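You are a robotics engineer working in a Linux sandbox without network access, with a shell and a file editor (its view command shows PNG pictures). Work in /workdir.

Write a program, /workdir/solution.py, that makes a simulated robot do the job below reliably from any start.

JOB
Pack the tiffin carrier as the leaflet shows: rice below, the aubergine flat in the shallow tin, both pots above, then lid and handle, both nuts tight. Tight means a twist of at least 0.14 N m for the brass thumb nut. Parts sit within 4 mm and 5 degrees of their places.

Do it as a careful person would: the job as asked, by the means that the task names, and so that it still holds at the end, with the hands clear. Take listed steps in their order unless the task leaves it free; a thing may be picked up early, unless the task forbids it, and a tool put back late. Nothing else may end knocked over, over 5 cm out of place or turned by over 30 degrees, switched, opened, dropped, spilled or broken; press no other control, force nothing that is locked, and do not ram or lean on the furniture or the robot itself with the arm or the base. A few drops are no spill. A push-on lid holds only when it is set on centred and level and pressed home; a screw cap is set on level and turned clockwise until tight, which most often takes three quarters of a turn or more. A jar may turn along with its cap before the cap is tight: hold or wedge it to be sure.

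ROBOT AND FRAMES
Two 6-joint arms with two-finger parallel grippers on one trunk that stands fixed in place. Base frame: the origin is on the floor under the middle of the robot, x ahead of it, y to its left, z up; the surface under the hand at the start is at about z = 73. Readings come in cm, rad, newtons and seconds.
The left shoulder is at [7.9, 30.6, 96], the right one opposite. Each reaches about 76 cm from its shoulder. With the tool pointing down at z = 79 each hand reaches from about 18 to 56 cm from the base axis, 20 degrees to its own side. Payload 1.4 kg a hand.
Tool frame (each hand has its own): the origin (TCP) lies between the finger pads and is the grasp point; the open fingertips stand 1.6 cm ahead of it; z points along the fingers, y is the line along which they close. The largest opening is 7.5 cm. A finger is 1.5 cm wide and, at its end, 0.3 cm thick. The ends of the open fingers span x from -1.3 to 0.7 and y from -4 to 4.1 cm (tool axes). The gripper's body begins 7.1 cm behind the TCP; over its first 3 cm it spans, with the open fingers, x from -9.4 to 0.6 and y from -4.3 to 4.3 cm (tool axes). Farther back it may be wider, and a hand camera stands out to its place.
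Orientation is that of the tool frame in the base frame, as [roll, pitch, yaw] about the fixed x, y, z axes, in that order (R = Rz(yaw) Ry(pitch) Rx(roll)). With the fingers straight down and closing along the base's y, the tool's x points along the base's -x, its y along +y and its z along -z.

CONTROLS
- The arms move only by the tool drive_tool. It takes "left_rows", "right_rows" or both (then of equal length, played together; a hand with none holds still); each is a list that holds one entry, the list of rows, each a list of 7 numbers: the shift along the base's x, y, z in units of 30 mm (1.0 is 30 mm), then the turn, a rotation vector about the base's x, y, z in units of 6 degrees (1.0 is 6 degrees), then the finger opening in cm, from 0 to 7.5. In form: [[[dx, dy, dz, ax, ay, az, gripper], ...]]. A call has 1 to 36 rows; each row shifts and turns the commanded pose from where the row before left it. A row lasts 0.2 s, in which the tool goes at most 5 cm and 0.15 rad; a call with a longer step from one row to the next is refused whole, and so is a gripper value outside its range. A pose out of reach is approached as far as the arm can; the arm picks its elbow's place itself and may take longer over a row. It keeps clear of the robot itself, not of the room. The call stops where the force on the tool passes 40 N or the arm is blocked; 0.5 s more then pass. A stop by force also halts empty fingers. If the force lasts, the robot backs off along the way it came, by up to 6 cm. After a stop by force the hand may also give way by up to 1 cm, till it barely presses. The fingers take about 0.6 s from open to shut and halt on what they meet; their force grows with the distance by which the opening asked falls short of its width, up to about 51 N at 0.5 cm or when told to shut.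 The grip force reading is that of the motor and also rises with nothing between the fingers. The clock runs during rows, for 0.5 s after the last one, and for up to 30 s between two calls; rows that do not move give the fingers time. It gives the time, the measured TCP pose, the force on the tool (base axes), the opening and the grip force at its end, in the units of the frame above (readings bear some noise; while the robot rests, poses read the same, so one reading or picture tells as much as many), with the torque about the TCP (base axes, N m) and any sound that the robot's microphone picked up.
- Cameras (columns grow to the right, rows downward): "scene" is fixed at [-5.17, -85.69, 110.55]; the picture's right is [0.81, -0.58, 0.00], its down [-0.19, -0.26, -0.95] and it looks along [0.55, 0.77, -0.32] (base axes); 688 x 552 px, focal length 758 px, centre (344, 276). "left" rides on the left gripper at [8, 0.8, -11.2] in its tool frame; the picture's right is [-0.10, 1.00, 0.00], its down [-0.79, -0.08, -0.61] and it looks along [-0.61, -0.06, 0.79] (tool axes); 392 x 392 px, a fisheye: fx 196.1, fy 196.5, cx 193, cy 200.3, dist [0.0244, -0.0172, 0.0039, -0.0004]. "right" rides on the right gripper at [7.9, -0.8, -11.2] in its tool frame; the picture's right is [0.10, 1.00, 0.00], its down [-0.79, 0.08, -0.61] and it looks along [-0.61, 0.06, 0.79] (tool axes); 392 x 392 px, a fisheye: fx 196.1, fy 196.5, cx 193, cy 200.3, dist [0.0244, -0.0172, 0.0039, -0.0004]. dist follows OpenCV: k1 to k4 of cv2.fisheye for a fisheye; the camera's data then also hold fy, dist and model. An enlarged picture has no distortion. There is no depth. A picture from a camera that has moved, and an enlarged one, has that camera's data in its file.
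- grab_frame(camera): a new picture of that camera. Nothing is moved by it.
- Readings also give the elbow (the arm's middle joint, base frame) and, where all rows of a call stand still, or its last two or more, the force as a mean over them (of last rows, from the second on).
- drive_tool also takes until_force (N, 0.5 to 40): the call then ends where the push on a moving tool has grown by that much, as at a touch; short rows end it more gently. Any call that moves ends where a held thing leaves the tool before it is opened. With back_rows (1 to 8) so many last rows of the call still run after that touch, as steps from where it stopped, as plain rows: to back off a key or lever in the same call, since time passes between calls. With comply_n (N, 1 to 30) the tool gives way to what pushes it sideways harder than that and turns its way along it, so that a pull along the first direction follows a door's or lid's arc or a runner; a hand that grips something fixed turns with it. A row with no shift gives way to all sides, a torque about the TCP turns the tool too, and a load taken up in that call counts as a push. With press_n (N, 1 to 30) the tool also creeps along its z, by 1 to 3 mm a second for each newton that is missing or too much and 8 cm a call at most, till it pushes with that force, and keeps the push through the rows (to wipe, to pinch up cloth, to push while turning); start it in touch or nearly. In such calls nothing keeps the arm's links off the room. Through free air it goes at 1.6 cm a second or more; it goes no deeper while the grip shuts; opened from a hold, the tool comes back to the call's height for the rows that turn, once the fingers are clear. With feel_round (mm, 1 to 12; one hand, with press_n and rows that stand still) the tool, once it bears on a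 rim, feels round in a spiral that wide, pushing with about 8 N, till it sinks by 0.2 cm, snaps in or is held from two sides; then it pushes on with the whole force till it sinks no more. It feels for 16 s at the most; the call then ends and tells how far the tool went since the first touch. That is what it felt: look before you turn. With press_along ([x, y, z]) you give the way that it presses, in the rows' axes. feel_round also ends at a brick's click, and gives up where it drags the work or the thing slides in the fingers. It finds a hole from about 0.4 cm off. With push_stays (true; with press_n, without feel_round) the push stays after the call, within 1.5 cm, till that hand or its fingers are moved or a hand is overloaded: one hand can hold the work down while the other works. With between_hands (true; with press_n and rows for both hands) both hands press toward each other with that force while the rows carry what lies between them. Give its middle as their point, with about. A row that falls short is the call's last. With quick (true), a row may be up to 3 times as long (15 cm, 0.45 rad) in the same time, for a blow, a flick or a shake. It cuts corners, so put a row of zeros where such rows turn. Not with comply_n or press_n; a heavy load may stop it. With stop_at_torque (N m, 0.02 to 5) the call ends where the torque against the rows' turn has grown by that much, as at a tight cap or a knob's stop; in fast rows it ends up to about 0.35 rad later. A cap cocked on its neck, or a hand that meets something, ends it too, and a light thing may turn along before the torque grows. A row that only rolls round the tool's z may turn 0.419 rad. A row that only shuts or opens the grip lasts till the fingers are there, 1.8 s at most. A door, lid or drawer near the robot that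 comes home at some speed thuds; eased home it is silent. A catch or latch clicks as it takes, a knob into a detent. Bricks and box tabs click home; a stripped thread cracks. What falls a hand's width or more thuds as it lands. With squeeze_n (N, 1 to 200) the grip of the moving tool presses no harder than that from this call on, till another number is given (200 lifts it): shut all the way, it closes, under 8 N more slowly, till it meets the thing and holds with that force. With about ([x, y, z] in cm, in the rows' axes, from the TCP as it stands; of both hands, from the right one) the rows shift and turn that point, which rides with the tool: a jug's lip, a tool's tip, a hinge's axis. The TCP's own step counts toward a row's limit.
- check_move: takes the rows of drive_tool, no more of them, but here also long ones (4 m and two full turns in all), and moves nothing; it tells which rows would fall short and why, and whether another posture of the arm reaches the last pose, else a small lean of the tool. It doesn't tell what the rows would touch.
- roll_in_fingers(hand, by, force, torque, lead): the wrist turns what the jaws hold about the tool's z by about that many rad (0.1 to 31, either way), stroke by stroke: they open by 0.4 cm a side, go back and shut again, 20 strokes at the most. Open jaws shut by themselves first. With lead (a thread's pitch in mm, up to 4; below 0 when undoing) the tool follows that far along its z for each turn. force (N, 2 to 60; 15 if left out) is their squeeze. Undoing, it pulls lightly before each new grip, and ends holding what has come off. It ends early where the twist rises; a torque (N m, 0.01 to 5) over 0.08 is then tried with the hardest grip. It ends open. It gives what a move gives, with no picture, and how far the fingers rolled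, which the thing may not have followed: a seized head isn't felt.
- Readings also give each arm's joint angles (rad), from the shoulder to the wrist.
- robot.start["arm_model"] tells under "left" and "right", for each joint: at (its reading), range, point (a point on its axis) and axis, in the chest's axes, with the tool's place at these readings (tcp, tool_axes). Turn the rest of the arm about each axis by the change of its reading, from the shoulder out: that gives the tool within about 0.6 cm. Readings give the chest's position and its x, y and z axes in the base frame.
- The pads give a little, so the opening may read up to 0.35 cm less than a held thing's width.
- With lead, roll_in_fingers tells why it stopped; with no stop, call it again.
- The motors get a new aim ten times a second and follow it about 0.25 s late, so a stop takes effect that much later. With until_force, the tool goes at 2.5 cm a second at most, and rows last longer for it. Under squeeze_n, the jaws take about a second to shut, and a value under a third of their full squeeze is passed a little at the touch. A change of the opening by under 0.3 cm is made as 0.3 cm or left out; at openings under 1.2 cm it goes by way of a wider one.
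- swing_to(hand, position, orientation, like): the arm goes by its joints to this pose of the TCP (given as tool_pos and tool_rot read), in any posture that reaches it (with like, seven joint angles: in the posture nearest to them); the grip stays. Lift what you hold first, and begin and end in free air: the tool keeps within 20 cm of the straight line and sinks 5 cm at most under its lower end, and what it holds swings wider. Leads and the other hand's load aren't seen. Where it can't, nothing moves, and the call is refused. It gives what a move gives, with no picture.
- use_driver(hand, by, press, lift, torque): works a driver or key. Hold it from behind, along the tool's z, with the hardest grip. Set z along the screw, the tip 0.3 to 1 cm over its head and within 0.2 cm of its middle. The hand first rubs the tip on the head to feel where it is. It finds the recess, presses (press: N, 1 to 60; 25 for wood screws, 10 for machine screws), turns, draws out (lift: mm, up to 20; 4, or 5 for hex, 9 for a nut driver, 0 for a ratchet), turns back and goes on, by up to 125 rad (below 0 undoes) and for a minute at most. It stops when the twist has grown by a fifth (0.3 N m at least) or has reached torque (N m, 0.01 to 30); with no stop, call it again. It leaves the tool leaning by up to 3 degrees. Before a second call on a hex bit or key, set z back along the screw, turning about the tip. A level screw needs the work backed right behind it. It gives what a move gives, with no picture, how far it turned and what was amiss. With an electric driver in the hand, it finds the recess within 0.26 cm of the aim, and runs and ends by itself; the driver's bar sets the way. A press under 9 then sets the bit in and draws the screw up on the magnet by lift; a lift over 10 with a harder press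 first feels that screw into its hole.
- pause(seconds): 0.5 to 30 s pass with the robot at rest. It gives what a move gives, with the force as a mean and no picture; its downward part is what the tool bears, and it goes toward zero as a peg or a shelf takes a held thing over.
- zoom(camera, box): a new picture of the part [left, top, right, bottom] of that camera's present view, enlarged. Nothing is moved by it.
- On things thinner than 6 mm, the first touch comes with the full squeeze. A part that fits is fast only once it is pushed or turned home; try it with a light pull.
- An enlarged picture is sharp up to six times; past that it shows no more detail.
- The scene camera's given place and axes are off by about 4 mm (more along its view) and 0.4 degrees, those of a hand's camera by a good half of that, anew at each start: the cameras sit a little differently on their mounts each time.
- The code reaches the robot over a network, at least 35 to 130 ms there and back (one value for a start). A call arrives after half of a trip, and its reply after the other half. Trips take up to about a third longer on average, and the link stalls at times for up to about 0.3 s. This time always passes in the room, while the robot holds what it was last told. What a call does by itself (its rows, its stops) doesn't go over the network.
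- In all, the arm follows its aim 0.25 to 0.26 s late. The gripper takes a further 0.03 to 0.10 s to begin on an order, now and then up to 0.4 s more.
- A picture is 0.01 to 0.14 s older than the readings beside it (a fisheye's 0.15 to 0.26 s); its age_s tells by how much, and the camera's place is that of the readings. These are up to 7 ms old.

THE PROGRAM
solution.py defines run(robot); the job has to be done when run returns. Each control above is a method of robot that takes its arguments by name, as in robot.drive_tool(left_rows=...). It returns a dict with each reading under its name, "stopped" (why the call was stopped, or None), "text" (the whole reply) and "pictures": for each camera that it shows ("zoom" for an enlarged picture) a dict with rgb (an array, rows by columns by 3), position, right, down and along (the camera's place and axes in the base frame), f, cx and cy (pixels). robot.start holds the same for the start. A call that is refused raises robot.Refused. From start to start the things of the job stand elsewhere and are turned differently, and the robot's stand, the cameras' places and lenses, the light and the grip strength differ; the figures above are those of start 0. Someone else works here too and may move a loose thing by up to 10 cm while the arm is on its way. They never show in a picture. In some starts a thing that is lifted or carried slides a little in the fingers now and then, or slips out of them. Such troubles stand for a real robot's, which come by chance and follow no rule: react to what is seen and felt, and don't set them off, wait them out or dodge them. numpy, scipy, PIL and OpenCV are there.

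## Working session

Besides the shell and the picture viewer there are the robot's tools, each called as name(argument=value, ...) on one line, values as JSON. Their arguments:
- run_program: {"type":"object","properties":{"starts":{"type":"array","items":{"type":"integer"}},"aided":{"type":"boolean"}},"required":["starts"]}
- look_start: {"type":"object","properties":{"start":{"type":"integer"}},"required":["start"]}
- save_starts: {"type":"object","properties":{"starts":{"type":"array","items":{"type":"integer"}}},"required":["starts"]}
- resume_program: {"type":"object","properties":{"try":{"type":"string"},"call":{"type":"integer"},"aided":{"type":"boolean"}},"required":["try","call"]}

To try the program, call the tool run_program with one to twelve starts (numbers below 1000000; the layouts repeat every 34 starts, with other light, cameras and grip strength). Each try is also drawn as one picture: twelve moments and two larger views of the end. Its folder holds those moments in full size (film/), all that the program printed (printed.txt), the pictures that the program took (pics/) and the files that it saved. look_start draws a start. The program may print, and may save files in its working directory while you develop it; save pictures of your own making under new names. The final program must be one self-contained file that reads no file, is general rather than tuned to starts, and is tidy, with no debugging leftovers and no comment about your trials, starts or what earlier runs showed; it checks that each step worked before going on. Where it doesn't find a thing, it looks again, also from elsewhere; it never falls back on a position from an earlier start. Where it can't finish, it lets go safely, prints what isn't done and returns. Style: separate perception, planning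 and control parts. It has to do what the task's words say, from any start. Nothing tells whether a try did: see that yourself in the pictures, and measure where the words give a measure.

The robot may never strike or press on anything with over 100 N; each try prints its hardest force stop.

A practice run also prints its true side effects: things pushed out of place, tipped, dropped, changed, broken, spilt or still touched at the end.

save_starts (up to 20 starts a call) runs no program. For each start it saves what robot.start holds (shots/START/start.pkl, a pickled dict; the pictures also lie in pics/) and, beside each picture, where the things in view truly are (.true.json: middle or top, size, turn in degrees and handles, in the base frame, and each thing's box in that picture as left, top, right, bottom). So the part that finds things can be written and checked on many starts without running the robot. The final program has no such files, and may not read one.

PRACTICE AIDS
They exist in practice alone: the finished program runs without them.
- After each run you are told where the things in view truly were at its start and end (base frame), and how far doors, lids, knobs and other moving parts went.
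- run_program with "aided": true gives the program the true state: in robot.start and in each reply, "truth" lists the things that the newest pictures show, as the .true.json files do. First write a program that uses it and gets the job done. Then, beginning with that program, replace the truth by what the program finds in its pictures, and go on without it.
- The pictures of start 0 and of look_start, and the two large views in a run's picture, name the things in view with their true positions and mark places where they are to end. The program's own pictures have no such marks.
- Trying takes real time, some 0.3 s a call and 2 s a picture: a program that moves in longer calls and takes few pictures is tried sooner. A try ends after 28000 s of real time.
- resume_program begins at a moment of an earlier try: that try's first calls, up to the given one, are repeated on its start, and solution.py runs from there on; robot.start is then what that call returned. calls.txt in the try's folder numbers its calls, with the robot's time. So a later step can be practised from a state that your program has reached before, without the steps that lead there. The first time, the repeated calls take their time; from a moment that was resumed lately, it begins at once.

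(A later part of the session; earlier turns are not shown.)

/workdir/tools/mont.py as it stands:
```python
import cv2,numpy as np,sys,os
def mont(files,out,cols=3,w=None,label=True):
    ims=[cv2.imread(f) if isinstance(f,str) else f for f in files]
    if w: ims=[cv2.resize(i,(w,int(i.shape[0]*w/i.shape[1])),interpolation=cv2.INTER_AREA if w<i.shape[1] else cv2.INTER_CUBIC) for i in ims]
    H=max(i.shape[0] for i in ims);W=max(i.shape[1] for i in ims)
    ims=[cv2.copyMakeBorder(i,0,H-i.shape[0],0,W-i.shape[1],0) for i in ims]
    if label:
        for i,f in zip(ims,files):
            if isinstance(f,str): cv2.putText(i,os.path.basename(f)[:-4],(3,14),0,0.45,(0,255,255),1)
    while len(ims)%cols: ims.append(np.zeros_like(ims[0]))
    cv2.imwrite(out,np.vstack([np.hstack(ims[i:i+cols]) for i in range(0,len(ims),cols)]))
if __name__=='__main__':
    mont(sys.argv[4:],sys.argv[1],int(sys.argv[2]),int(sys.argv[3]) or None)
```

```bash
cd /workdir && cat src/52_handling.py src/60_job.py
```

```text
# =============================================================================
# Control: finding, picking up and setting down
# =============================================================================

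SEARCH_SPOTS = [(0, 27), (0, -27), (0, 0), (-14, 42), (14, 42), (-14, -42), (14, -42),
                (-14, 14), (-14, -14), (14, 14), (14, -14)]  # in the board's frame


class Handler:
    """The two arms at work on the things of the estimate."""

    def __init__(self, robot):
        self.estimate = Estimate()
        arms = [Arm(robot, self.estimate, side) for side in SIDES]
        self.arms = {arm.hand: arm for arm in arms}
        self.carrier = self.estimate.add('frame', FRAME)
        self.carrier_seen = True
        self.planner = Planner(self.estimate, self.carrier)

    def other(self, arm):
        return next(other for other in self.arms.values() if other is not arm)

    def nearest(self, point):
        return min(self.arms.values(), key=lambda arm: np.linalg.norm(arm.hand.linkage.base - point))

    def travel(self, arm, target):
        path = self.planner.route(arm.hand, target)
        if path is None:
            raise Setback('there is no clear way')
        arm.follow(path, CAREFUL if self.estimate.load(arm.hand) else FAST, rest=3)

    def rest(self, arm):
        distance, angle = gap(arm.hand.pose, self.planner.rests[arm.hand])
        if distance > 3 or angle > 0.15:
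            self.travel(arm, self.planner.rests[arm.hand])
            arm.grip(OPEN)
            self.look(arm)

    def reach(self, arm, target):
        """Brings one hand to a pose, with the other one out of the way."""
        self.rest(self.other(arm))
        self.travel(arm, target)

    def on_carrier(self, body):
        return body is not self.carrier and apart(body.pose, self.carrier.pose) < (9 if body.pose[2, 3] > 80 else 5)

    def look(self, arm):
        """Follows all that a hand sees; what has gone from its place is sought in the same picture."""
        fits = arm.eye.look()
        self.seek(arm, [body for body, fit in fits.items() if fit.share > 0.8 and not fit.good
                        and body.parent is None and body.shape not in FIXED and not self.on_carrier(body)])
        return fits

    @staticmethod
    def seek(arm, bodies):
        """Searches a hand's last picture for some things; those not found keep their places."""
        for body in bodies:
            body.known = False
        if bodies:
            arm.eye.discover()
        for body in bodies:
            body.known = True

    def get_bearings(self):
        """Each hand looks at the whole board, which tells it how its readings err."""
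        for arm in self.arms.values():
            start = arm.hand.pose
            arm.follow([raised(start, 100 - start[2, 3]), self.planner.rests[arm.hand]], FAST)
        for arm in self.arms.values():
            sign = SIDES[arm.side]
            for target in (hand_pose((32, 10 * sign, 100), 0, 0.15), hand_pose((40, 16 * sign, 99), -1.3 * sign, 0.1),
                           self.planner.rests[arm.hand]):
                self.travel(arm, target)
                arm.eye.look()
                arm.eye.calibrate()
                if not self.estimate.board.known:
                    arm.eye.find_board()
                else:
                    arm.eye.find_platter()
        if not self.estimate.board.known:
            raise Setback('the board was not found')

    def search(self, bodies, near=None):
        """Looks round, from one place after another, until some things are found."""
        targets = carry(self.estimate.board.pose, np.pad(SEARCH_SPOTS, ((0, 0), (0, 1)), constant_values=2))
        if near is not None:
            near = np.r_[near[:2], self.estimate.floor([near]) + 1]
            targets = sorted([near, *targets], key=lambda target: np.linalg.norm(target - near))
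        for rank, target in itertools.product(range(3), targets):
            if all(body.known for body in bodies):
                return
            arm = self.nearest(target)
            for lookout in self.planner.lookouts(arm.hand, target)[rank:rank + 1]:
                self.reach(arm, lookout)
                arm.grip(OPEN)
                self.look(arm)
                arm.eye.discover()
        if lost := [body.name for body in bodies if not body.known]:
            raise Setback(f'not found: {", ".join(lost)}')

    def confirm(self, arm, body):
        """Measures a loose thing afresh from close by."""
        self.estimate.loosen(body, body.shape.spread(0.3, 0.03, 0.2, 2))
        overview = self.look(arm).get(body)
        if overview and overview.share < 0.3:
            return
        if not arm.eye.examine(body).good and not (overview and overview.good):
            body.known = False
            raise Setback(f'the {body.name} is not where it was')

    def pick(self, arm, body, grip, lift=2.5):
        grips = GRIPS[body.kind]
        expected = body.pose @ grip
        arm.grip(self.planner.opening(arm.hand, body, expected))
        self.reach(arm, raised(expected, APPROACH))
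        for height in (APPROACH, grips.depth + 0.8):
            arm.settle(raised(body.pose @ grip, height), 0.5)
            self.confirm(arm, body)
            distance, angle = gap(expected, body.pose @ grip)
            if distance > 1.5 or angle > 0.2:
                raise Setback(f'the {body.name} has moved')
        arm.settle(raised(body.pose @ grip, grips.depth + 0.5), 0.15)
        arm.approach(body.pose @ grip, SLOW)
        blocked = arm.miss(body.pose @ grip, TCP)[0][2] < -1.0
        if blocked or all(arm.settle(body.pose @ grip, tolerance, tries=2) > 0.35 for tolerance in (0.08, 0.25)):
            raise Setback(f'the fingers did not get round the {body.name}')
        arm.grip(0.0, grips.squeeze)
        if not self.holds(arm, body):
            raise Setback(f'the fingers missed the {body.name}')
        self.estimate.hand_over(body, arm.hand)
        self.estimate.loosen(body, body.shape.spread(0.15, 0.1, 1 if body.shape is NUT else 3, 3))
        arm.follow([raised(arm.hand.pose, lift)], SLOW)

    @staticmethod
    def holds(arm, body):
        width = GRIPS[body.kind].width
        return max(width - 0.55, 0.12) < arm.hand.opening < width + 0.45

    def observe(self, arm, body):
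        """Measures a thing against the carrier with both hands' cameras; tells whether they saw it."""
        carrier = self.carrier
        self.estimate.loosen(body, body.shape.spread(0.06, 0.06, 0.3 if body.shape is NUT else 0.7, 0.7))
        self.estimate.loosen(carrier, spread_of(0.08, 0.005, 0.02, 0.4))
        near = body is not carrier and apart(body.pose, carrier.pose) < 12
        fits, seen = [fit for other, fit in arm.eye.look().items() if other is carrier], False
        for eye, margin in [(arm.eye, 2.0), (self.other(arm).eye, 3.0)][:1 + near]:
            view = eye.close_up(body.centre, body.shape.extent + margin)
            fits += [eye.track(view, part) for part in self.estimate.things
                     if carrier in (part, part.parent) and part is not body]
            seen |= eye.track(view, body, () if seen else DOUBTS).good
        self.carrier_seen = not near or any(fit.good for fit in fits)
        return seen

    def release(self, arm, body, rise):
        """Lets go of a thing that stands, lifts the hand clear and looks at the result."""
        self.estimate.hand_over(body, None)
        arm.grip(self.planner.opening(arm.hand, body, arm.hand.pose))
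        arm.follow(raised(arm.hand.pose, np.linspace(0, rise, 6)), CAREFUL, rest=3)

    def set_down(self, arm, body, spot):
        """Stands a held thing on the board."""
        self.reach(arm, raised(spot, 2.0) @ inverse(body.local))
        self.observe(arm, body)
        arm.settle(raised(spot, 0.8) @ inverse(body.local), 0.25, body.local[:3, 3])
        arm.approach(raised(spot, -0.2) @ inverse(body.local), SLOW / 2, body.local[:3, 3])
        self.release(arm, body, APPROACH)
        if tilt_of(spot) > 5 * DEG:
            body.known = False
        else:
            self.estimate.put(body, levelled(body.pose, spot[2, 3]), body.shape.spread(0.5, 0.02, 0.05, 3))
            self.confirm(arm, body)

    def shift(self, body, move):
        """Takes a loose thing to another spot on the board."""
        if not np.isfinite(move.cost):
            raise Setback(f'no grip suits the {body.name}')
        self.pick(self.arms[move.hand], body, move.grip)
        self.set_down(self.arms[move.hand], body, move.goal)

    def recover(self):
        """After a setback: sets down what is still held and frees the fingers."""
        carrier_lost = not self.carrier_seen
        for arm in self.arms.values():
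            if carrier_lost and not self.estimate.load(arm.hand):
                arm.eye.snap()
                self.seek(arm, [self.carrier])
        for arm in self.arms.values():
            if body := self.estimate.load(arm.hand):
                if self.holds(arm, body):
                    self.observe(arm, body)
                    self.set_down(arm, body, self.planner.refuge(arm.hand, body))
                else:
                    self.estimate.hand_over(body, None)
                    body.known = False
            if arm.opening == 0:
                arm.grip(min(arm.hand.opening + 1.4, OPEN))
                arm.follow([raised(arm.hand.pose, 3)], SLOW)
        self.carrier.known &= not carrier_lost
        self.carrier_seen = True


# =============================================================================
# The job
# =============================================================================

ATTEMPTS = 8
STROKES = 30
STROKE_SPEED, LAST_STEP = 0.25, 0.05  # rad a row
TIGHT = 0.22  # N m; what the job asks for, and a margin for the rough reading


class Packer(Handler):
    """Goes through the leaflet's steps and checks each."""

    def __init__(self, robot):
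        super().__init__(robot)
        self.loose = [self.estimate.add(name, shape) for name, shape, _ in LEAFLET]
        self.packed = []
        self.site = None
        self.facing = np.eye(4)  # the frame looks the same both ways round

    def persist(self, step, *arguments):
        """Repeats a step until it reports that it is done."""
        setback = None
        for _ in range(ATTEMPTS):
            try:
                if setback:
                    self.recover()
                if step(*arguments):
                    return
            except Setback as error:
                setback = error
                print(f'Trying again: {setback}')
        raise setback or Setback('it took too many moves')

    def in_carrier(self, body):
        return inverse(self.carrier.pose) @ body.pose

    def set_up(self):
        """Brings the frame to where both hands can work above its rods, unless it is there."""
        self.search([self.carrier], self.carrier.centre)
        if self.site is not None and apart(self.site, self.carrier.pose) < 3:
            return
        site, in_way = self.planner.site(zip(self.loose, (goal for _, _, goal in LEAFLET[len(self.packed):])))
        self.planner.watch(site)
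        if not np.allclose(abs(inverse(site) @ self.carrier.pose), np.eye(4), atol=0.01):
            for body in in_way:
                self.persist(self.clear_away, body, site)
            self.persist(self.move_frame, site)
        self.site = self.carrier.pose
        if not self.packed:
            self.facing = turned(0 if site[:3, 0] @ self.site[:3, 0] > 0 else np.pi)

    def clear_away(self, body, site):
        self.search([body], body.centre)
        self.shift(body, self.planner.parking(body, None, site))
        return True

    def move_frame(self, site):
        frame, planner = self.carrier, self.planner
        self.search([frame], frame.centre)
        self.shift(frame, cheapest(planner.setting_down(hand, frame, [site], planner.pick_costs(hand, frame))[0]
                                   for hand in self.arms))
        return True

    def pack(self, shape, goal):
        """Puts a thing of some shape into its place, or brings it a move nearer to that."""
        bodies = [body for body in self.loose if body.shape is shape]
        for body in bodies:
            self.search([body], body.centre)
        self.set_up()
        for body in bodies:
            if shape is NUT and tilt_of(body.pose) > 65 * DEG:
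                self.shift(body, self.planner.righting(body))
                return False
        goal = self.planner.roomiest(shape, self.facing @ goal)
        body = next((body for body in bodies if self.on_carrier(body)), None)
        if body:
            move = cheapest(self.planner.reseating(hand, body, goal) for hand in self.arms)
        else:
            moves = {body: cheapest(self.planner.packing(hand, body, goal) for hand in self.arms) for body in bodies}
            body = min(bodies, key=lambda body: moves[body].cost)
            move = moves[body]
            parking = self.planner.parking(body, goal) if move.cost > DETOUR + 2 else NO_MOVE
            if parking.cost + DETOUR < move.cost:
                self.shift(body, parking)
                return False
        if not np.isfinite(move.cost):
            raise Setback(f'no grip suits the {body.name}')
        arm = self.arms[move.hand]
        self.pick(arm, body, move.grip, 0.8 if self.on_carrier(body) else 2.5)
        self.insert(arm, body, move.goal)
        if shape is NUT:
            self.estimate.put(body, goal.copy(), NUT.spread(0.02, 0.1, 0.1, 0), self.carrier)
        elif shape is BAR:
            self.estimate.hand_over(body, self.carrier)
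        else:
            self.estimate.merge(body, self.carrier, levelled(self.in_carrier(body), goal[2, 3]))
        self.loose.remove(body)
        self.packed.append(body)
        return True

    def aim(self, body, goal, height):
        """The tool's pose with a held thing so high above its place, and the point of the tool that counts."""
        return (self.carrier.pose @ raised(goal, height) @ inverse(body.local),
                carry(body.local, np.mean(HOLES.get(body.shape, [TCP]), axis=0)))

    def line_up(self, arm, body, goal, height, tolerance):
        target, centre = self.aim(body, goal, height)
        arm.settle(target, tolerance, centre, ROD_X if body.shape.symmetry else 0)

    def lower(self, arm, body, goal, height, speed):
        target, centre = self.aim(body, goal, height)
        arm.approach(target, speed, centre)

    def hover(self, arm, body, goal, entry):
        """Lines a held thing up just above the height at which it first meets the carrier."""
        for height, tolerance in ((1.2, 0.15), (0.5, 0.08)):
            self.line_up(arm, body, goal, entry + height, tolerance)
            if not self.observe(arm, body):
                raise Setback(f'the {body.name} is not to be seen in the fingers')
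        self.line_up(arm, body, goal, entry + 0.3, 0.1 if body.shape is NUT else 0.05)

    def threaded(self, body):
        x, y, z = carry(self.in_carrier(body), HOLES[body.shape]).T
        return z.max() < ROD_HEIGHT - 0.55 and np.hypot(abs(x) - ROD_X, y).max() < 0.6

    def thread(self, arm, body, goal):
        """Gets a part's holes over the tips of the rods."""
        entry = ROD_HEIGHT - goal[2, 3] - HOLES[body.shape][0, 2]
        for _ in range(4):
            self.hover(arm, body, goal, entry)
            if body.shape is NUT:
                arm.feel_in()
            else:
                self.lower(arm, body, goal, entry - 1.2, SLOW / 2)
                self.estimate.loosen(body, body.shape.spread(0.15, 0.15, 3, 1))
            if self.observe(arm, body) and self.threaded(body):
                return
            arm.follow([raised(arm.hand.pose, 2.5)], SLOW)
            self.observe(arm, body)
        raise Setback(f'the {body.name} does not go over the rods')

    def insert(self, arm, body, goal):
        """Brings a held part into its place, lets go and checks how it sits."""
        rise = OVER_RODS - goal[2, 3]
        from_afar = apart(self.in_carrier(body), goal) > 1.5
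        if from_afar:
            self.reach(arm, self.aim(body, goal, rise)[0])
        self.observe(arm, body)
        if not self.carrier_seen:
            raise Setback('the frame is not where it was')
        if from_afar:
            self.line_up(arm, body, goal, rise - 0.3, 0.3)
        if body.shape not in HOLES:
            self.hover(arm, body, goal, self.carrier.shape.face[0, 2] - goal[2, 3])
        elif not self.threaded(body):
            self.thread(arm, body, goal)
        if self.in_carrier(body)[2, 3] > goal[2, 3] + 2:
            self.lower(arm, body, goal, 0.9, 1.5 * SLOW)
            self.observe(arm, body)
        if body.shape is not NUT:
            self.line_up(arm, body, goal, 0.5, 0.1)
            self.lower(arm, body, goal, -0.15, SLOW / 2)
        self.release(arm, body, max(rise, 3))
        self.estimate.loosen(self.carrier, spread_of(0.2, 0.005, 0.02, 1))
        self.estimate.loosen(body, body.shape.spread(0.2, 0.2, 2, 1))
        body.known = self.observe(arm, body)
        if not (body.known and self.sits(body, goal)):
            raise Setback(f'the {body.name} does not sit right')

    def sits(self, body, goal):
        place = self.in_carrier(body)
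        if body.shape is NUT:
            return self.threaded(body)
        return (apart(place, goal) < (0.7 if body.shape is ROUND else 0.38)
                and -0.7 < place[2, 3] - goal[2, 3] < 0.35 and tilt_of(place) < (7 if body.shape is ROUND else 4) * DEG)

    def screw_down(self, nut):
        """Runs a nut down its rod, stroke by stroke, and tightens it."""
        self.search([self.carrier], self.carrier.centre)
        move, grips = cheapest(self.planner.stroke(hand, nut) for hand in self.arms), GRIPS[NUT]
        if not np.isfinite(move.cost):
            raise Setback('the nut is out of reach')
        arm, idling, home, tight = self.arms[move.hand], [0.08], False, False
        arm.grip(grips.wide)
        self.reach(arm, raised(nut.pose @ move.grip, 2.5))
        if not self.observe(arm, nut):
            raise Setback('the nut is not to be seen')
        arm.settle(raised(nut.pose @ move.grip, 1.7), 0.3)
        for _ in range(STROKES):
            arm.settle(nut.pose @ move.grip, 0.15, carry(inverse(move.grip), EZ), 0, 4)
            arm.grip(0.0, 200 if home else grips.squeeze)
            if not self.holds(arm, nut):
                raise Setback('the fingers missed the nut')
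            start = heading(arm.hand, arm.hand.pose)
            if home:
                home = tight = self.tighten(arm, nut, move.goal, np.median(idling))
            else:
                home = arm.swivel(nut.pose, move.goal, STROKE_SPEED, stop_at_torque=0.12)
                idling += [] if home else [arm.torque]
            angle = start - heading(arm.hand, arm.hand.pose)
            nut.local[2, 3] = max(nut.local[2, 3] - PITCH * angle / (2 * np.pi), ROD_HEIGHT - NUT_HOME)
            arm.grip(grips.wide)
            self.estimate.loosen(self.carrier, spread_of(0.2, 0.005, 0.02, 1.5))
            if tight:
                break
            if home:
                self.estimate.loosen(self.carrier, spread_of(0.6, 0.005, 0.02, 5))
                arm.eye.look()
            arm.swivel(nut.pose, -angle, STROKE_SPEED)
            arm.eye.look()
        arm.follow([raised(arm.hand.pose, 3)], SLOW, rest=3)
        self.estimate.loosen(nut, NUT.spread(0.01, 0.3, 0.1, 0))
        if not (tight and self.observe(arm, nut) and nut.local[2, 3] < ROD_HEIGHT - NUT_HOME + 0.35):
            raise Setback('the nut is not tight')
        return True

    def tighten(self, arm, nut, angle, idling):
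        """Turns a nut on in small steps until it resists, or takes the whole carrier along."""
        yaw, torques = yaw_of(self.carrier.pose), [0.0]
        for _ in range(int(angle / LAST_STEP)):
            arm.swivel(nut.pose, LAST_STEP, LAST_STEP)
            torques.append(arm.torque - idling)
            if min(torques[-2:]) > TIGHT:
                return True
            if len(torques) % 4 == 0:
                self.estimate.loosen(self.carrier, spread_of(0.5, 0.005, 0.02, 4))
                arm.eye.look()
                if wrap(yaw - yaw_of(self.carrier.pose)) > 5 * DEG:
                    return True
        return False

    def stand_clear(self):
        for arm in self.arms.values():
            self.rest(arm)
        return True

    def give_up(self):
        """Sets down what is held, as far as that can be done, and takes the hands away."""
        with contextlib.suppress(Setback):
            self.persist(lambda: self.recover() or self.stand_clear())


def run(robot):
    packer = Packer(robot)
    to_do = [name for name, _, _ in LEAFLET]
    try:
        packer.get_bearings()
        packer.search([packer.carrier, *packer.loose])
        for _, shape, goal in LEAFLET:
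            packer.persist(packer.pack, shape, goal)
            if shape is NUT:
                packer.persist(packer.screw_down, packer.packed[-1])
            to_do.pop(0)
        packer.persist(packer.stand_clear)
        print('The carrier is packed, and both nuts are tight.')
    except Setback as setback:
        packer.give_up()
        print(f'Gave up ({setback}). Not done: {", ".join(to_do) or "taking the hands away"}.')
```

```bash
cd /workdir && ls runs/014_start26/dbg | tr '\n' ' ' | tail -c 400; echo; python3 tools/mont.py /tmp/m.jpg 3 500 runs/014_start26/dbg/0{64,65,66,92,93,94}.jpg; sed -n '/^\[c206/,/^\[c219/p' runs/014_start26/log.txt | cut -c1-250
```

```text
045.jpg 046.jpg 047.jpg 048.jpg 049.jpg 050.jpg 051.jpg 052.jpg 053.jpg 054.jpg 055.jpg 056.jpg 057.jpg 058.jpg 059.jpg 060.jpg 061.jpg 062.jpg 063.jpg 064.jpg 065.jpg 066.jpg 067.jpg 068.jpg 069.jpg 070.jpg 071.jpg 072.jpg 073.jpg 074.jpg 075.jpg 076.jpg 077.jpg 078.jpg 079.jpg 080.jpg 081.jpg 082.jpg 083.jpg 084.jpg 085.jpg 086.jpg 087.jpg 088.jpg 089.jpg 090.jpg 091.jpg 092.jpg 093.jpg 094.jpg 
[c206 p60 t788 w615 u13] INSERT nut right [ 34.5 -15.1  92.6] hd12 ln11 room0.61
    went right [ 34.5 -15.1  94.7] hd12 ln11 room0.53 off [0.16 0.02]
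    p60 
    p61 
    p62 
[c210 p63 t794 w627 u14] UNSEEN nut rel [-7.47 -0.25 18.53] ax[0.5 0.7] y-0.1 sd[0.52 0.5  0.17] TRUE [-7.25 -0.26 18.68] t1 y69.0 F[31.8, -8.6, 82.8] -60.0 0
    s(0.3) 0.34/0.9 0.38/0.6 0.10/0.6
    s(0.15) 0.17/0.6 0.07/0.8
    p63 fram 58 nut 74 bar! 22v90p92 nut! 53v37p0 
    p64 
    p65 
[c216 p66 t798 w634 u14] UNSEEN nut rel [-7.3  -0.08 18.29] ax[0.5 0.6] y0.2 sd[0.53 0.5  0.18] TRUE [-7.12  0.   18.38] t1 y70.0 F[31.8, -8.6, 82.8] -60.0 0
[c216 p66 t798 w634 u14] SETBACK the nut is not to be seen in the fingers
[c216 p66 t798 w634 u14] STEP g []
    p66 fram 63 nut 73 bar! 23v93p90 nut! 51v33p0 
    p67 
    p68 
[c219 p69 t798 w637 u14] UNSEEN nut rel [-7.26 -0.09 18.3 ] ax[0.5 0.6] y0.2 sd[0.53 0.51 0.19] TRUE [-7.13  0.   18.38] t1 y70.0 F[31.8, -8.6, 82.8] -60.0 0
```

View /tmp/m.jpg

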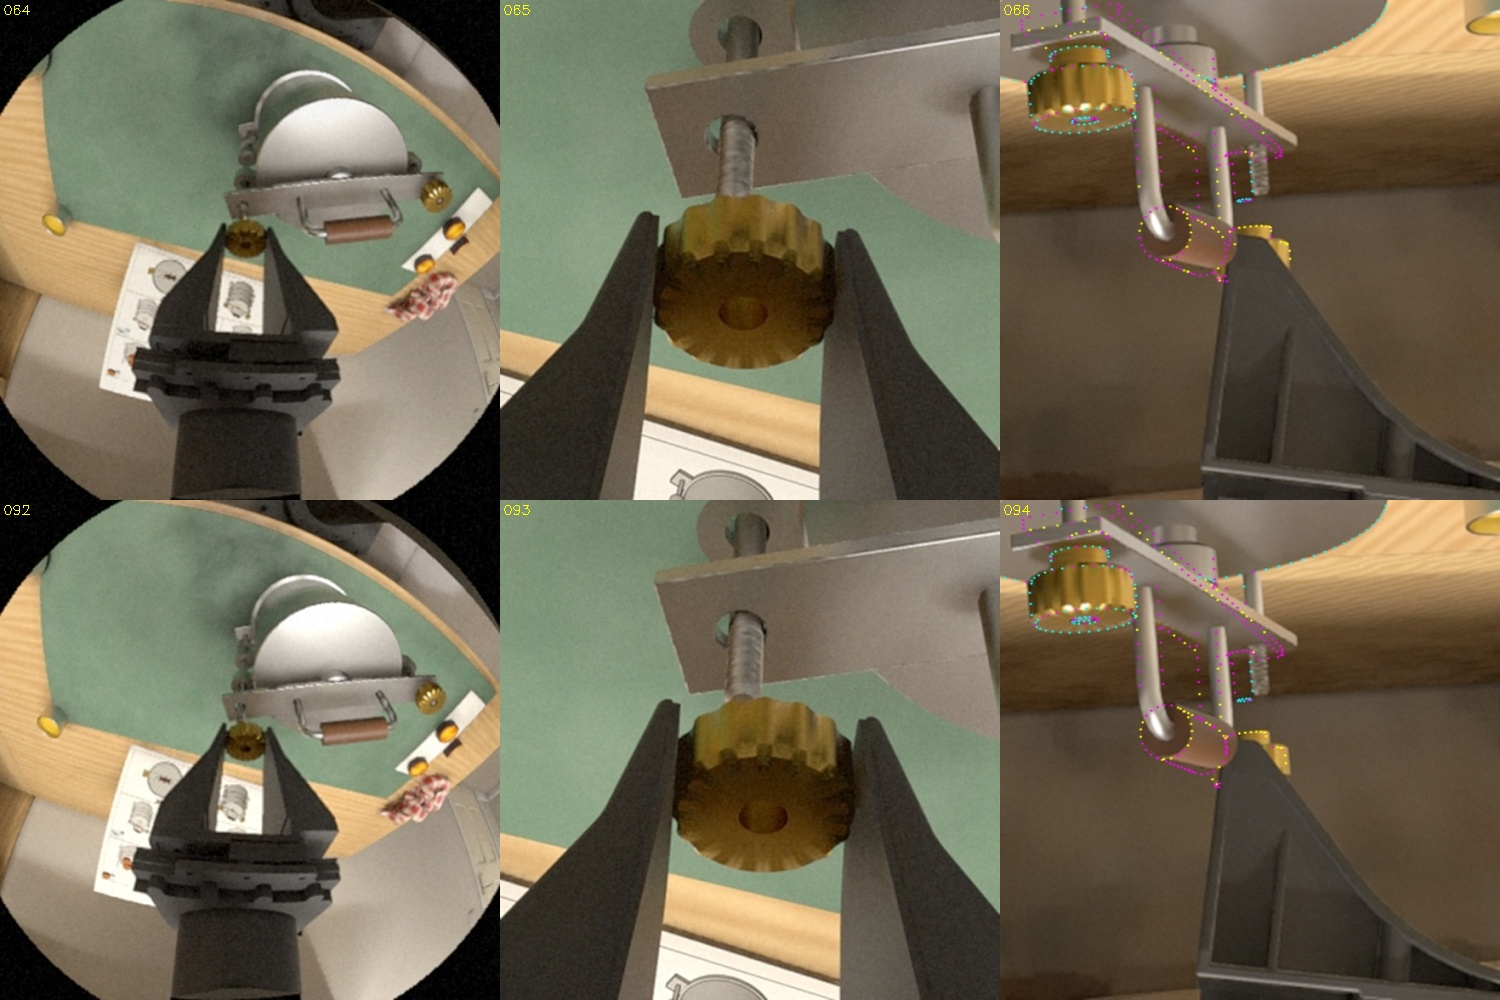

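```bash
cd /workdir && cat src/30_fit.py src/32_estimate.py
```

```text
# =============================================================================
# Perception: pictures, and fitting a shape's outline to them
# =============================================================================

FAINT_EDGE, CLEAR_EDGE = 0.014, 0.05  # change of tone per pixel
COLOURED = ('aubergine', 'dal', 'chutney', 'brass')
BOARD_COLOUR = np.array([0.83, 1.0, 0.79])
STEPS = [twist(1e-4 * axis) for axis in np.eye(6)]


def ramp(value, zero, one):
    return np.clip((value - zero) / (one - zero), 0, 1)


def kept(method):
    """Makes a view work out a layer only once."""
    def recall(view, paint):
        if (method, paint) not in view.layers:
            view.layers[method, paint] = method(view, paint)
        return view.layers[method, paint]
    return recall


class View:
    """One picture with its lens. Pixel centres lie at whole numbers."""

    BINS = 8

    def __init__(self, picture, gains=1.0):
        self.rgb = np.ascontiguousarray(picture['rgb'])
        self.size = np.array(self.rgb.shape[1::-1])
        self.focal = np.array([picture['f'], picture.get('fy', picture['f'])])
        self.centre = np.array([picture['cx'], picture['cy']]) - 0.5
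        self.lens = np.r_[picture['dist'][::-1], 1] if picture.get('model') == 'fisheye' else None
        axes = np.c_[picture['right'], picture['down'], picture['along']]
        self.reading = pose(picture['position'], rot(rotvec(axes)))
        self.smooth = cv2.GaussianBlur((self.rgb * gains).astype(np.float32), (0, 0), 0.9)
        self.layers = {}

    def project(self, points):
        """Pixels of points in the camera's frame, and which are in the picture."""
        across = np.hypot(points[..., 0], points[..., 1]) + 1e-9
        if self.lens is None:
            ahead = points[..., 2] > 0.1 * across
            scale = 1 / np.where(ahead, points[..., 2], 1)
        else:
            angle = np.minimum(np.arctan2(across, points[..., 2]), 1.5)
            ahead = angle < 1.03
            scale = angle * np.polyval(self.lens, angle * angle) / across
        pixels = points[..., :2] * scale[..., None] * self.focal + self.centre
        return pixels, ahead & ((pixels > 2) & (pixels < self.size - 3)).all(-1)

    def rays(self, pixels):
        flat = (np.asarray(pixels, float) - self.centre) / self.focal
        if self.lens is None:
            return unit(np.concatenate([flat, np.ones_like(flat[..., :1])], -1))
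        angle = radius = np.linalg.norm(flat, axis=-1, keepdims=True)
        for _ in range(4):
            angle = radius / np.polyval(self.lens, angle * angle)
        return np.concatenate([unit(flat) * np.sin(angle), np.cos(angle)], -1)

    @kept
    def paint(self, name):
        """How much each pixel looks like a material, from 0 to 1."""
        red, green, blue = np.moveaxis(np.log(self.smooth + 4), -1, 0)
        warm, gold = red - green, green - blue
        if name == 'green':
            return ramp(0.5 * gold.clip(max=0.35) - warm, 0.04, 0.2) * ramp(green, 3.0, 3.5)
        if name == 'board':
            return self.filled(self.paint('green'))
        if name == 'aubergine':
            return ramp(warm + gold, 1.0, 1.7) * ramp(gold, 0.45, 0.8)
        if name == 'dal':
            return ramp(gold, 0.65, 1.1) * ramp(warm, 0.6, 0.42)
        if name == 'chutney':
            return ramp(warm, 0.45, 0.9) * ramp(gold, 1.0, 0.7)
        if name == 'brass':
            glare = ramp(gold, 0.1, 0.2) * ramp(green, 5.25, 5.4)
            return np.maximum(ramp(gold, 0.5, 0.8) * ramp(gold - warm, 0.4, 0.7), glare)
        grey = ramp(np.hypot(2 * (warm - 0.07), gold - 0.08), 0.4, 0.22)
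        if name == 'china':
            return grey * ramp(green, 4.5, 4.9)
        if name == 'empty':
            return grey - self.paint('rice')
        if name == 'rice':
            light = self.smooth[..., 1]
            grain = abs(cv2.GaussianBlur(light, (0, 0), 1.2) - cv2.GaussianBlur(light, (0, 0), 3))
            grain = cv2.medianBlur((20 * grain).clip(0, 255).astype(np.uint8), 21) / np.float32(20)
            return grey * ramp(green, 4.3, 4.7) * ramp(grain, 0.5, 1.0)
        return grey if name == 'steel' else np.ones_like(grey)

    def filled(self, layer):
        """A layer whose largest patch is made convex, so that what lies on it leaves no edges."""
        solid = (layer > 0.6).astype(np.uint8)
        contours = cv2.findContours(solid, cv2.RETR_EXTERNAL, cv2.CHAIN_APPROX_NONE)[0]
        if not contours:
            return layer
        rays = self.rays(max(contours, key=cv2.contourArea)[:, 0])
        flat = (rays[:, :2] / rays[:, 2:].clip(0.05)).astype(np.float32)
        hull = rays[cv2.convexHull(flat, returnPoints=False)[:, 0]]
        border = np.linspace(hull, np.roll(hull, -1, 0), 16, axis=1).reshape(-1, 3)
        patch = cv2.fillPoly(0 * layer, [self.project(border)[0].round().astype(np.int32)], 1)
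        return np.maximum(layer, cv2.erode(patch, np.ones((5, 5), np.uint8)))

    @kept
    def tones(self, paint):
        """Layers whose changes mark edges. As logarithms, they keep their contrast in shade."""
        return blend(np.log(self.smooth + 12), paint, paint and self.paint(paint))

    def profiles(self, paint, lines):
        """The tones along lines of pixels, each against the mean of its line."""
        colours = sample(self.smooth, lines) + 12
        return blend(colours / colours.mean(1, keepdims=True), paint,
                     paint and sample(self.paint(paint), lines))

    @kept
    def edge_distances(self, paint):
        """For each direction, how far every pixel is from an edge that faces that way."""
        strength, facing = gradients(self.tones(paint))
        edges = cv2.Canny((1e4 * strength * np.cos(facing)).astype(np.int16),
                          (1e4 * strength * np.sin(facing)).astype(np.int16),
                          1e4 * FAINT_EDGE, 2e4 * FAINT_EDGE, L2gradient=True) > 0
        layers = [edges & (np.cos(2 * (facing - k * np.pi / self.BINS)) > 0.75)
                  for k in range(self.BINS)]
        return np.array([cv2.distanceTransform((~layer).astype(np.uint8), cv2.DIST_L2, 3)
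                         for layer in layers]).clip(0, 999).astype(np.float16)


def blend(colours, name, paint):
    """The layers in which the edges of a thing of some paint show best."""
    red, green, blue = np.moveaxis(colours, -1, 0)
    light = (red + green + blue) / 3
    if name is None:
        return np.dstack([light, 2 * (red - green), green - blue])
    return np.dstack([0.7 * light * (name in COLOURED), 1.5 * paint])


def gradients(layers):
    """Strength and direction of the change in a picture of several layers."""
    dx = cv2.Sobel(layers, cv2.CV_32F, 1, 0, scale=1 / 8)
    dy = cv2.Sobel(layers, cv2.CV_32F, 0, 1, scale=1 / 8)
    cosine, sine = (dx * dx - dy * dy).sum(-1), (2 * dx * dy).sum(-1)
    return np.hypot(cosine, sine) ** 0.5, np.arctan2(sine, cosine) / 2


def sample(layers, pixels):
    pixels = pixels.astype(np.float32)
    return cv2.remap(layers, pixels[..., 0], pixels[..., 1], cv2.INTER_LINEAR,
                     borderMode=cv2.BORDER_REPLICATE)


class Trace:
    """The part of a shape's outline and face that a picture shows."""

    def __init__(self, view, shape, placed, screens):
        self.view, self.placed, self.paint = view, placed, shape.paint
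        self.layer = shape.paint if shape.paint in (*COLOURED, 'board') else None
        eye = inverse(placed)[:3, 3]
        points, tangents, curves = shape.outline(eye)
        facing = np.r_[~shape.hides(eye, points, -0.03), np.ones(len(shape.face), bool)]
        points = np.vstack([points, shape.face])
        pixels, seen = view.project(carry(placed, points))
        seen &= facing
        for screen, frame, margin in screens:
            local = inverse(frame) @ placed
            seen[seen] = ~screen.hides(carry(local, eye), carry(local, points[seen]), margin)
        self.share, self.face = seen.sum() / max(facing.sum(), 1), shape.face[seen[len(curves):]]
        seen = np.flatnonzero(seen[:len(curves)])
        self.points, self.pixels, self.curves = points[seen], pixels[seen], curves[seen]
        self.along = unit(self.shift(self.points + 0.01 * tangents[seen]))
        self.normals = np.c_[-self.along[:, 1], self.along[:, 0]]
        # Pixels moved per unit of the shape's own twist.
        self.motion = np.stack([self.shift(carry(step, self.points)) / 1e-4 for step in STEPS], -1)

    def shift(self, points):
        return self.view.project(carry(self.placed, points))[0] - self.pixels

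    def cells(self, points, twists):
        moved = points + twists[:, None, :3] + np.cross(twists[:, None, 3:], points)
        pixels, shown = self.view.project(carry(self.placed, moved))
        pixels = np.where(shown[..., None], pixels + 0.5, 0).astype(int)
        return pixels[..., 1], pixels[..., 0], shown

    def nearness(self, twists, tolerance, stride=1):
        """For each twist, the share of the outline that comes near an edge."""
        rows, columns, shown = self.cells(self.points[::stride], twists)
        facing = np.arctan2(self.normals[::stride, 1], self.normals[::stride, 0])
        bins = np.round(facing / np.pi * View.BINS).astype(int) % View.BINS
        away = self.view.edge_distances(self.layer)[bins, rows, columns].astype(float)
        return np.where(shown, 1 / (1 + (away / tolerance) ** 3), 0.25).mean(1)

    def painted(self, twists):
        """For each twist, the share of the face that shows its paint."""
        if not len(self.face):
            return np.ones(len(twists))
        rows, columns, shown = self.cells(self.face, twists)
        return np.where(shown, self.view.paint(self.paint)[rows, columns], 0.5).mean(1)

    def offsets(self, span):
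        """Pixels from each outline point to its edge, and how clear that edge is."""
        steps = np.arange(-span - 1, span + 1.1, 0.5)
        line = self.pixels[:, None] + steps[:, None] * self.normals[:, None]
        lines = np.hstack([line + side * self.along[:, None] for side in (-0.7, 0.7)])
        one, other = np.hsplit(self.view.profiles(self.layer, lines), 2)
        tones = (one + other) / 2
        change = np.linalg.norm(tones[:, 2:] - tones[:, :-2], axis=-1)
        before, peak, after = change[:, :-2], change[:, 1:-1], change[:, 2:]
        slant = np.linalg.norm(one - other, axis=-1)[:, 2:-2] / 1.4
        place = steps[2:-2] + 0.25 * (after - before) / np.maximum(2 * peak - before - after, 1e-9)
        found = (peak >= before) & (peak > after) & (peak > FAINT_EDGE) & (slant < 0.7 * peak)
        merit = found * np.minimum(peak, 3 * CLEAR_EDGE) ** 0.5 * np.exp(-(steps[2:-2] / span) ** 2)
        best = np.arange(len(merit)), merit.argmax(1)
        return (np.where(found[best], place[best], 0),
                found[best] * np.minimum(peak[best] / CLEAR_EDGE, 1) ** 0.5)


class Fit:
    """A shape's pose in the frame of a camera, from one picture.

    `guess` and `spread` are the expected pose and the covariance of its twist.
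    `screens` lists (shape, pose, margin) of what may stand in the way.
    """

    def __init__(self, view, shape, guess, spread, screens=()):
        self.view, self.shape, self.screens = view, shape, screens
        self.guess, self.spread = guess, spread + 1e-9 * np.eye(6)
        self.stiffness = np.linalg.inv(self.spread)
        self.pose = guess
        self.quality = self.painted = self.share = self.surprise = 0
        self.information, self.pull = np.zeros((6, 6)), np.zeros(6)
        if self.search():
            self.refine()

    @property
    def merit(self):
        return self.quality + 0.5 * self.painted - 0.003 * self.surprise

    @property
    def good(self):
        """Enough to confirm a thing where it was expected."""
        return (self.quality > 0.42 and self.surprise < 60
                and (self.painted > 0.5 or self.shape.paint not in COLOURED))

    @property
    def convincing(self):
        """Enough to name a thing that was not expected."""
        return self.good and self.painted > 0.6 and self.merit > (1.05 if self.shape.paint == 'any' else 0.98)

    def trace(self):
        trace = Trace(self.view, self.shape, self.pose, self.screens)
        return trace if len(trace.points) > 8 else None

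    def search(self):
        """Sifts random poses from coarse to fine; tells whether the shape is in view."""
        random = np.random.default_rng(0)
        root = np.linalg.cholesky(self.spread)
        elite, tolerance = np.zeros((1, 6)), np.inf
        for stage in range(7):
            trace = self.trace()
            if not trace:
                return False
            motion = trace.motion.reshape(-1, 6) @ root
            sizes, directions = np.linalg.eigh(2 * motion.T @ motion / len(motion))
            sizes = np.sqrt(sizes.clip(1e-9))
            if sizes[-1] < 1:
                break
            width = np.minimum(1.2 if stage == 0 else 0.7, tolerance / sizes)
            tolerance = max(1.5, min(tolerance / 1.7, sizes[-1] / 4))
            count = 900 if stage == 0 and sizes[-1] > 6 else 250
            twists = np.vstack([elite, elite[random.integers(len(elite), size=count)]
                                + (random.normal(size=(count, 6)) * width) @ (root @ directions).T])
            strain = twists + untwist(inverse(self.guess) @ self.pose)
            score = (trace.nearness(twists, tolerance, 1 + len(trace.points) // 130)
                     + 0.5 * trace.painted(twists) - 0.003 * ((strain @ self.stiffness) * strain).sum(1))
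            poses = [self.pose @ twist(twists[k]) for k in np.argsort(-score)[:10]]
            self.pose = poses[0]
            elite = np.array([untwist(inverse(self.pose) @ other) for other in poses])
            if tolerance == 1.5 and stage:
                break
        return True

    def refine(self):
        """Robust least squares on the distances from the outline to the edges."""
        for span in (5, 3.5, 2.5, 2.5):
            trace = self.trace()
            if not trace:
                return
            slope = np.einsum('ni,nij->nj', trace.normals, trace.motion)
            offset, trust = trace.offsets(span)
            member = (trace.curves == np.unique(trace.curves)[:, None]).astype(float)
            strain = untwist(inverse(self.guess) @ self.pose)
            noise = np.hypot(0.7, self.shape.roughness * np.linalg.norm(slope[:, :3], axis=1))
            rows = np.c_[slope, offset] / noise[:, None]
            step = np.zeros(6)
            for _ in range(4):
                miss = rows[:, 6] - rows[:, :6] @ step
                weight = trust / (1 + (miss * 2.5 / span) ** 2)
                # Blur and chamfers shift a whole curve, so each curve may have a bias.
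                sums = member @ (rows * weight[:, None])
                normal = rows.T @ (rows * weight[:, None]) - sums.T @ (sums / (member @ weight + 3)[:, None])
                step = np.linalg.solve(normal[:6, :6] + self.stiffness,
                                       normal[:6, 6] - self.stiffness @ strain)
            self.pose = self.pose @ twist(step)
        self.quality = np.mean(trust * np.exp(-0.5 * (miss / 1.2) ** 2))
        self.painted, self.share = trace.painted(step[None])[0], trace.share
        self.surprise = (strain + step) @ self.stiffness @ (strain + step)
        self.information, self.pull = normal[:6, :6], normal[:6, 6] - normal[:6, :6] @ step


# =============================================================================
# Perception: one Kalman filter for the arms' errors and the things' places
# =============================================================================

class Hand:
    """Where a hand truly is: its reading, put right by errors of the shoulder and joints.

    A joint's error has a fixed offset, a sag under the arm's weight, a part
    that drifts with the posture and some play.
    """

    DRIFT = np.array([0.1, 0.12, 0.15, 0.25, 0.25, 0.25]) * DEG
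    SIZES = np.r_[1.0, 0.5, 0.5, np.repeat([0.6, 2.2, 2.2, 1.2, 1.2], 3) * DEG, DRIFT, DRIFT / 2]

    def __init__(self, side, linkage, slot):
        self.side, self.linkage, self.slot = side, linkage, slot
        self.errors = np.zeros(len(self.SIZES))
        self.reading = self.pose = self.sensitivity = self.opening = self.mount = None

    @property
    def shape(self):
        return hand_shape(round(self.opening, 2))

    def shoulder_error(self):
        return pose(self.linkage.base) @ twist(self.errors[:6]) @ pose(-self.linkage.base)

    def room(self, wanted):
        """For one true pose or many, the least angle that any joint has left."""
        angles = self.linkage.solve(inverse(self.shoulder_error()) @ wanted)[0] - self.errors[6:12]
        return np.minimum(angles - self.linkage.limits[:, 0], self.linkage.limits[:, 1] - angles).min(-1)

    def corrected(self, reading):
        """The true pose for a reading, and how it moves with each error."""
        _, axes, points = self.linkage.solve(reading)
        lever = (axes * np.cross(carry(reading, (-4, 0, -12)) - points, -EZ)).sum(1) / 30
        mix = np.hstack([np.eye(6), np.diag(lever), np.eye(6), np.eye(6)])
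        result = self.shoulder_error()
        for axis, point, error in zip(axes, points, mix @ self.errors[6:]):
            turn = rot(axis * error)
            result = result @ pose(point - turn @ point, turn)
        return result @ reading, np.c_[adjoint(pose(self.linkage.base)),
                                       np.c_[np.cross(points, axes), axes].T @ mix]

    def refresh(self):
        self.pose, self.sensitivity = self.corrected(self.reading)

    def reading_for(self, wanted):
        reading = wanted
        for _ in range(3):
            reading = reading @ inverse(self.corrected(reading)[0]) @ wanted
        return reading


class Body:
    """A thing or a camera; `local` is its pose in the frame of what carries it.

    Its `kind` is the shape that it had before other parts were joined to it.
    """

    def __init__(self, name, shape, slot):
        self.name, self.shape, self.kind, self.slot = name, shape, shape, slot
        self.local, self.parent, self.known = np.eye(4), None, False

    @property
    def pose(self):
        return self.local if self.parent is None else self.parent.pose @ self.local

    @property
    def centre(self):
        return carry(self.pose, self.shape.middle)


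class Estimate:
    """All that is believed about hands, cameras and things, with its covariance."""

    def __init__(self):
        self.hands, self.bodies = [], []
        self.covariance = np.zeros((0, 0))
        self.board, self.platter = self.add('board', BOARD), self.add('platter', PLATTER)

    @property
    def things(self):
        return [body for body in self.bodies if body.shape and body.known]

    @property
    def missing(self):
        return [body for body in self.bodies if not body.known]

    def load(self, hand):
        """The thing that a hand carries, if any."""
        return next((body for body in self.things if body.parent is hand), None)

    def extend(self, spread):
        old = len(self.covariance)
        self.covariance = np.pad(self.covariance, (0, len(spread)))
        self.covariance[old:, old:] = spread
        return slice(old, old + len(spread))

    def add_hand(self, side, linkage):
        self.hands.append(Hand(side, linkage, self.extend(np.diag(Hand.SIZES ** 2))))
        return self.hands[-1]

    def add(self, name, shape=None):
        self.bodies.append(Body(name, shape, self.extend(np.zeros((6, 6)))))
        return self.bodies[-1]

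    def sensitivity(self, item):
        """How an item's pose in the base frame moves with each unknown."""
        result = np.zeros((6, len(self.covariance)))
        while isinstance(item, Body):
            result[:, item.slot] = adjoint(item.pose)
            item = item.parent
        if item is not None:
            result[:, item.slot] = item.sensitivity
        return result

    def relation(self, item, other):
        return adjoint(inverse(item.pose)) @ (self.sensitivity(item) - self.sensitivity(other))

    def spread(self, item, other=None):
        """The covariance of an item's pose as seen from another."""
        relation = self.relation(item, other)
        return relation @ self.covariance @ relation.T

    def hand_moved(self, hand, reading, jolt=0.0):
        """Takes a new reading; what was known of drift and play fades with the way gone."""
        if hand.reading is not None:
            way = abs(hand.linkage.solve(reading)[0] - hand.linkage.solve(hand.reading)[0])
            way = way + 0.5 * way.max() + jolt
            keep = np.r_[np.ones(18), np.exp(-way / 1.5), np.exp(-way / 0.02)]
            hand.errors *= keep
            self.covariance[hand.slot] *= keep[:, None]
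            self.covariance[:, hand.slot] *= keep
            self.covariance[hand.slot, hand.slot] += np.diag((1 - keep ** 2) * Hand.SIZES ** 2)
        hand.reading = reading
        hand.refresh()

    def loosen(self, body, spread):
        """A body may have moved by about this much."""
        self.covariance[body.slot, body.slot] += spread

    def put(self, body, local, spread, parent=None):
        """Forgets where a body was."""
        body.local, body.parent, body.known = local, parent, True
        self.covariance[body.slot] = self.covariance[:, body.slot] = 0
        self.loosen(body, spread)

    def hand_over(self, body, parent):
        """A body is carried by another parent from now on."""
        change = np.eye(len(self.covariance))
        change[body.slot] = self.relation(body, parent)
        self.covariance = change @ self.covariance @ change.T
        body.local, body.parent = inverse(parent.pose) @ body.pose if parent else body.pose, parent

    def merge(self, body, whole, local):
        """A body has become a part of another."""
        whole.shape = whole.shape.joined(body.shape, local)
        self.bodies.remove(body)

    def correct(self, step):
        for hand in self.hands:
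            hand.errors += step[hand.slot]
            hand.refresh()
        for body in self.bodies:
            body.local = body.local @ twist(step[body.slot])

    def absorb(self, camera, item, fit):
        """Takes in a fit of a thing or a hand to a camera's picture."""
        sizes, directions = np.linalg.eigh(fit.information)
        sizes, directions = np.sqrt(sizes[sizes > 1e-3]), directions[:, sizes > 1e-3].T
        root = sizes[:, None] * directions
        noise = np.eye(len(root)) + root @ fit.shape.vagueness(inverse(fit.pose)[:3, 3]) @ root.T
        rows = root @ self.relation(item, camera)
        shared = self.covariance @ rows.T
        gain = shared @ np.linalg.inv(rows @ shared + noise)
        total = np.zeros(len(gain))
        for _ in range(2):
            offset = untwist(inverse(item.pose) @ camera.pose @ fit.pose)
            step = gain @ (root @ offset + directions @ fit.pull / sizes + rows @ total) - total
            self.correct(step)
            total += step
        self.covariance -= gain @ shared.T
        self.covariance = (self.covariance + self.covariance.T) / 2

    def floor(self, points):
        """The height of the table, or of what stands on it, under some points."""
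        heights = np.full(len(points), TABLE_Z)
        for body in self.things:
            if body.shape.floor and body.parent is None:
                local = carry(inverse(levelled(body.pose)), points) * (1, 1, 0) + EZ * (body.shape.floor - 0.05)
                level = body.pose[2, 3] + body.shape.floor
                heights = np.maximum(heights, level * (body.shape.distance(local) < 0))
        return heights

    def vacant(self, point):
        return all(body.shape.distance(carry(inverse(body.pose), point)) > 0
                   for body in self.things if body.shape not in FIXED)

    def screens(self, camera, shape, place, item=None):
        """What may hide parts of a shape at some place from a camera."""
        into = inverse(camera.pose)
        target = carry(into @ place, shape.middle)
        found = [(STAND, into, 0.5)]
        for other in self.hands + self.things:
            frame = into @ other.pose
            middle = carry(frame, other.shape.middle)
            nearest = target * np.clip(middle @ target / (target @ target), 0, 1)
            if other not in (item, self.board) and \
                    np.linalg.norm(middle - nearest) < other.shape.extent + shape.extent:
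                found.append((other.shape, frame, 0.1 if isinstance(other, Hand) else -0.03))
        return found
```

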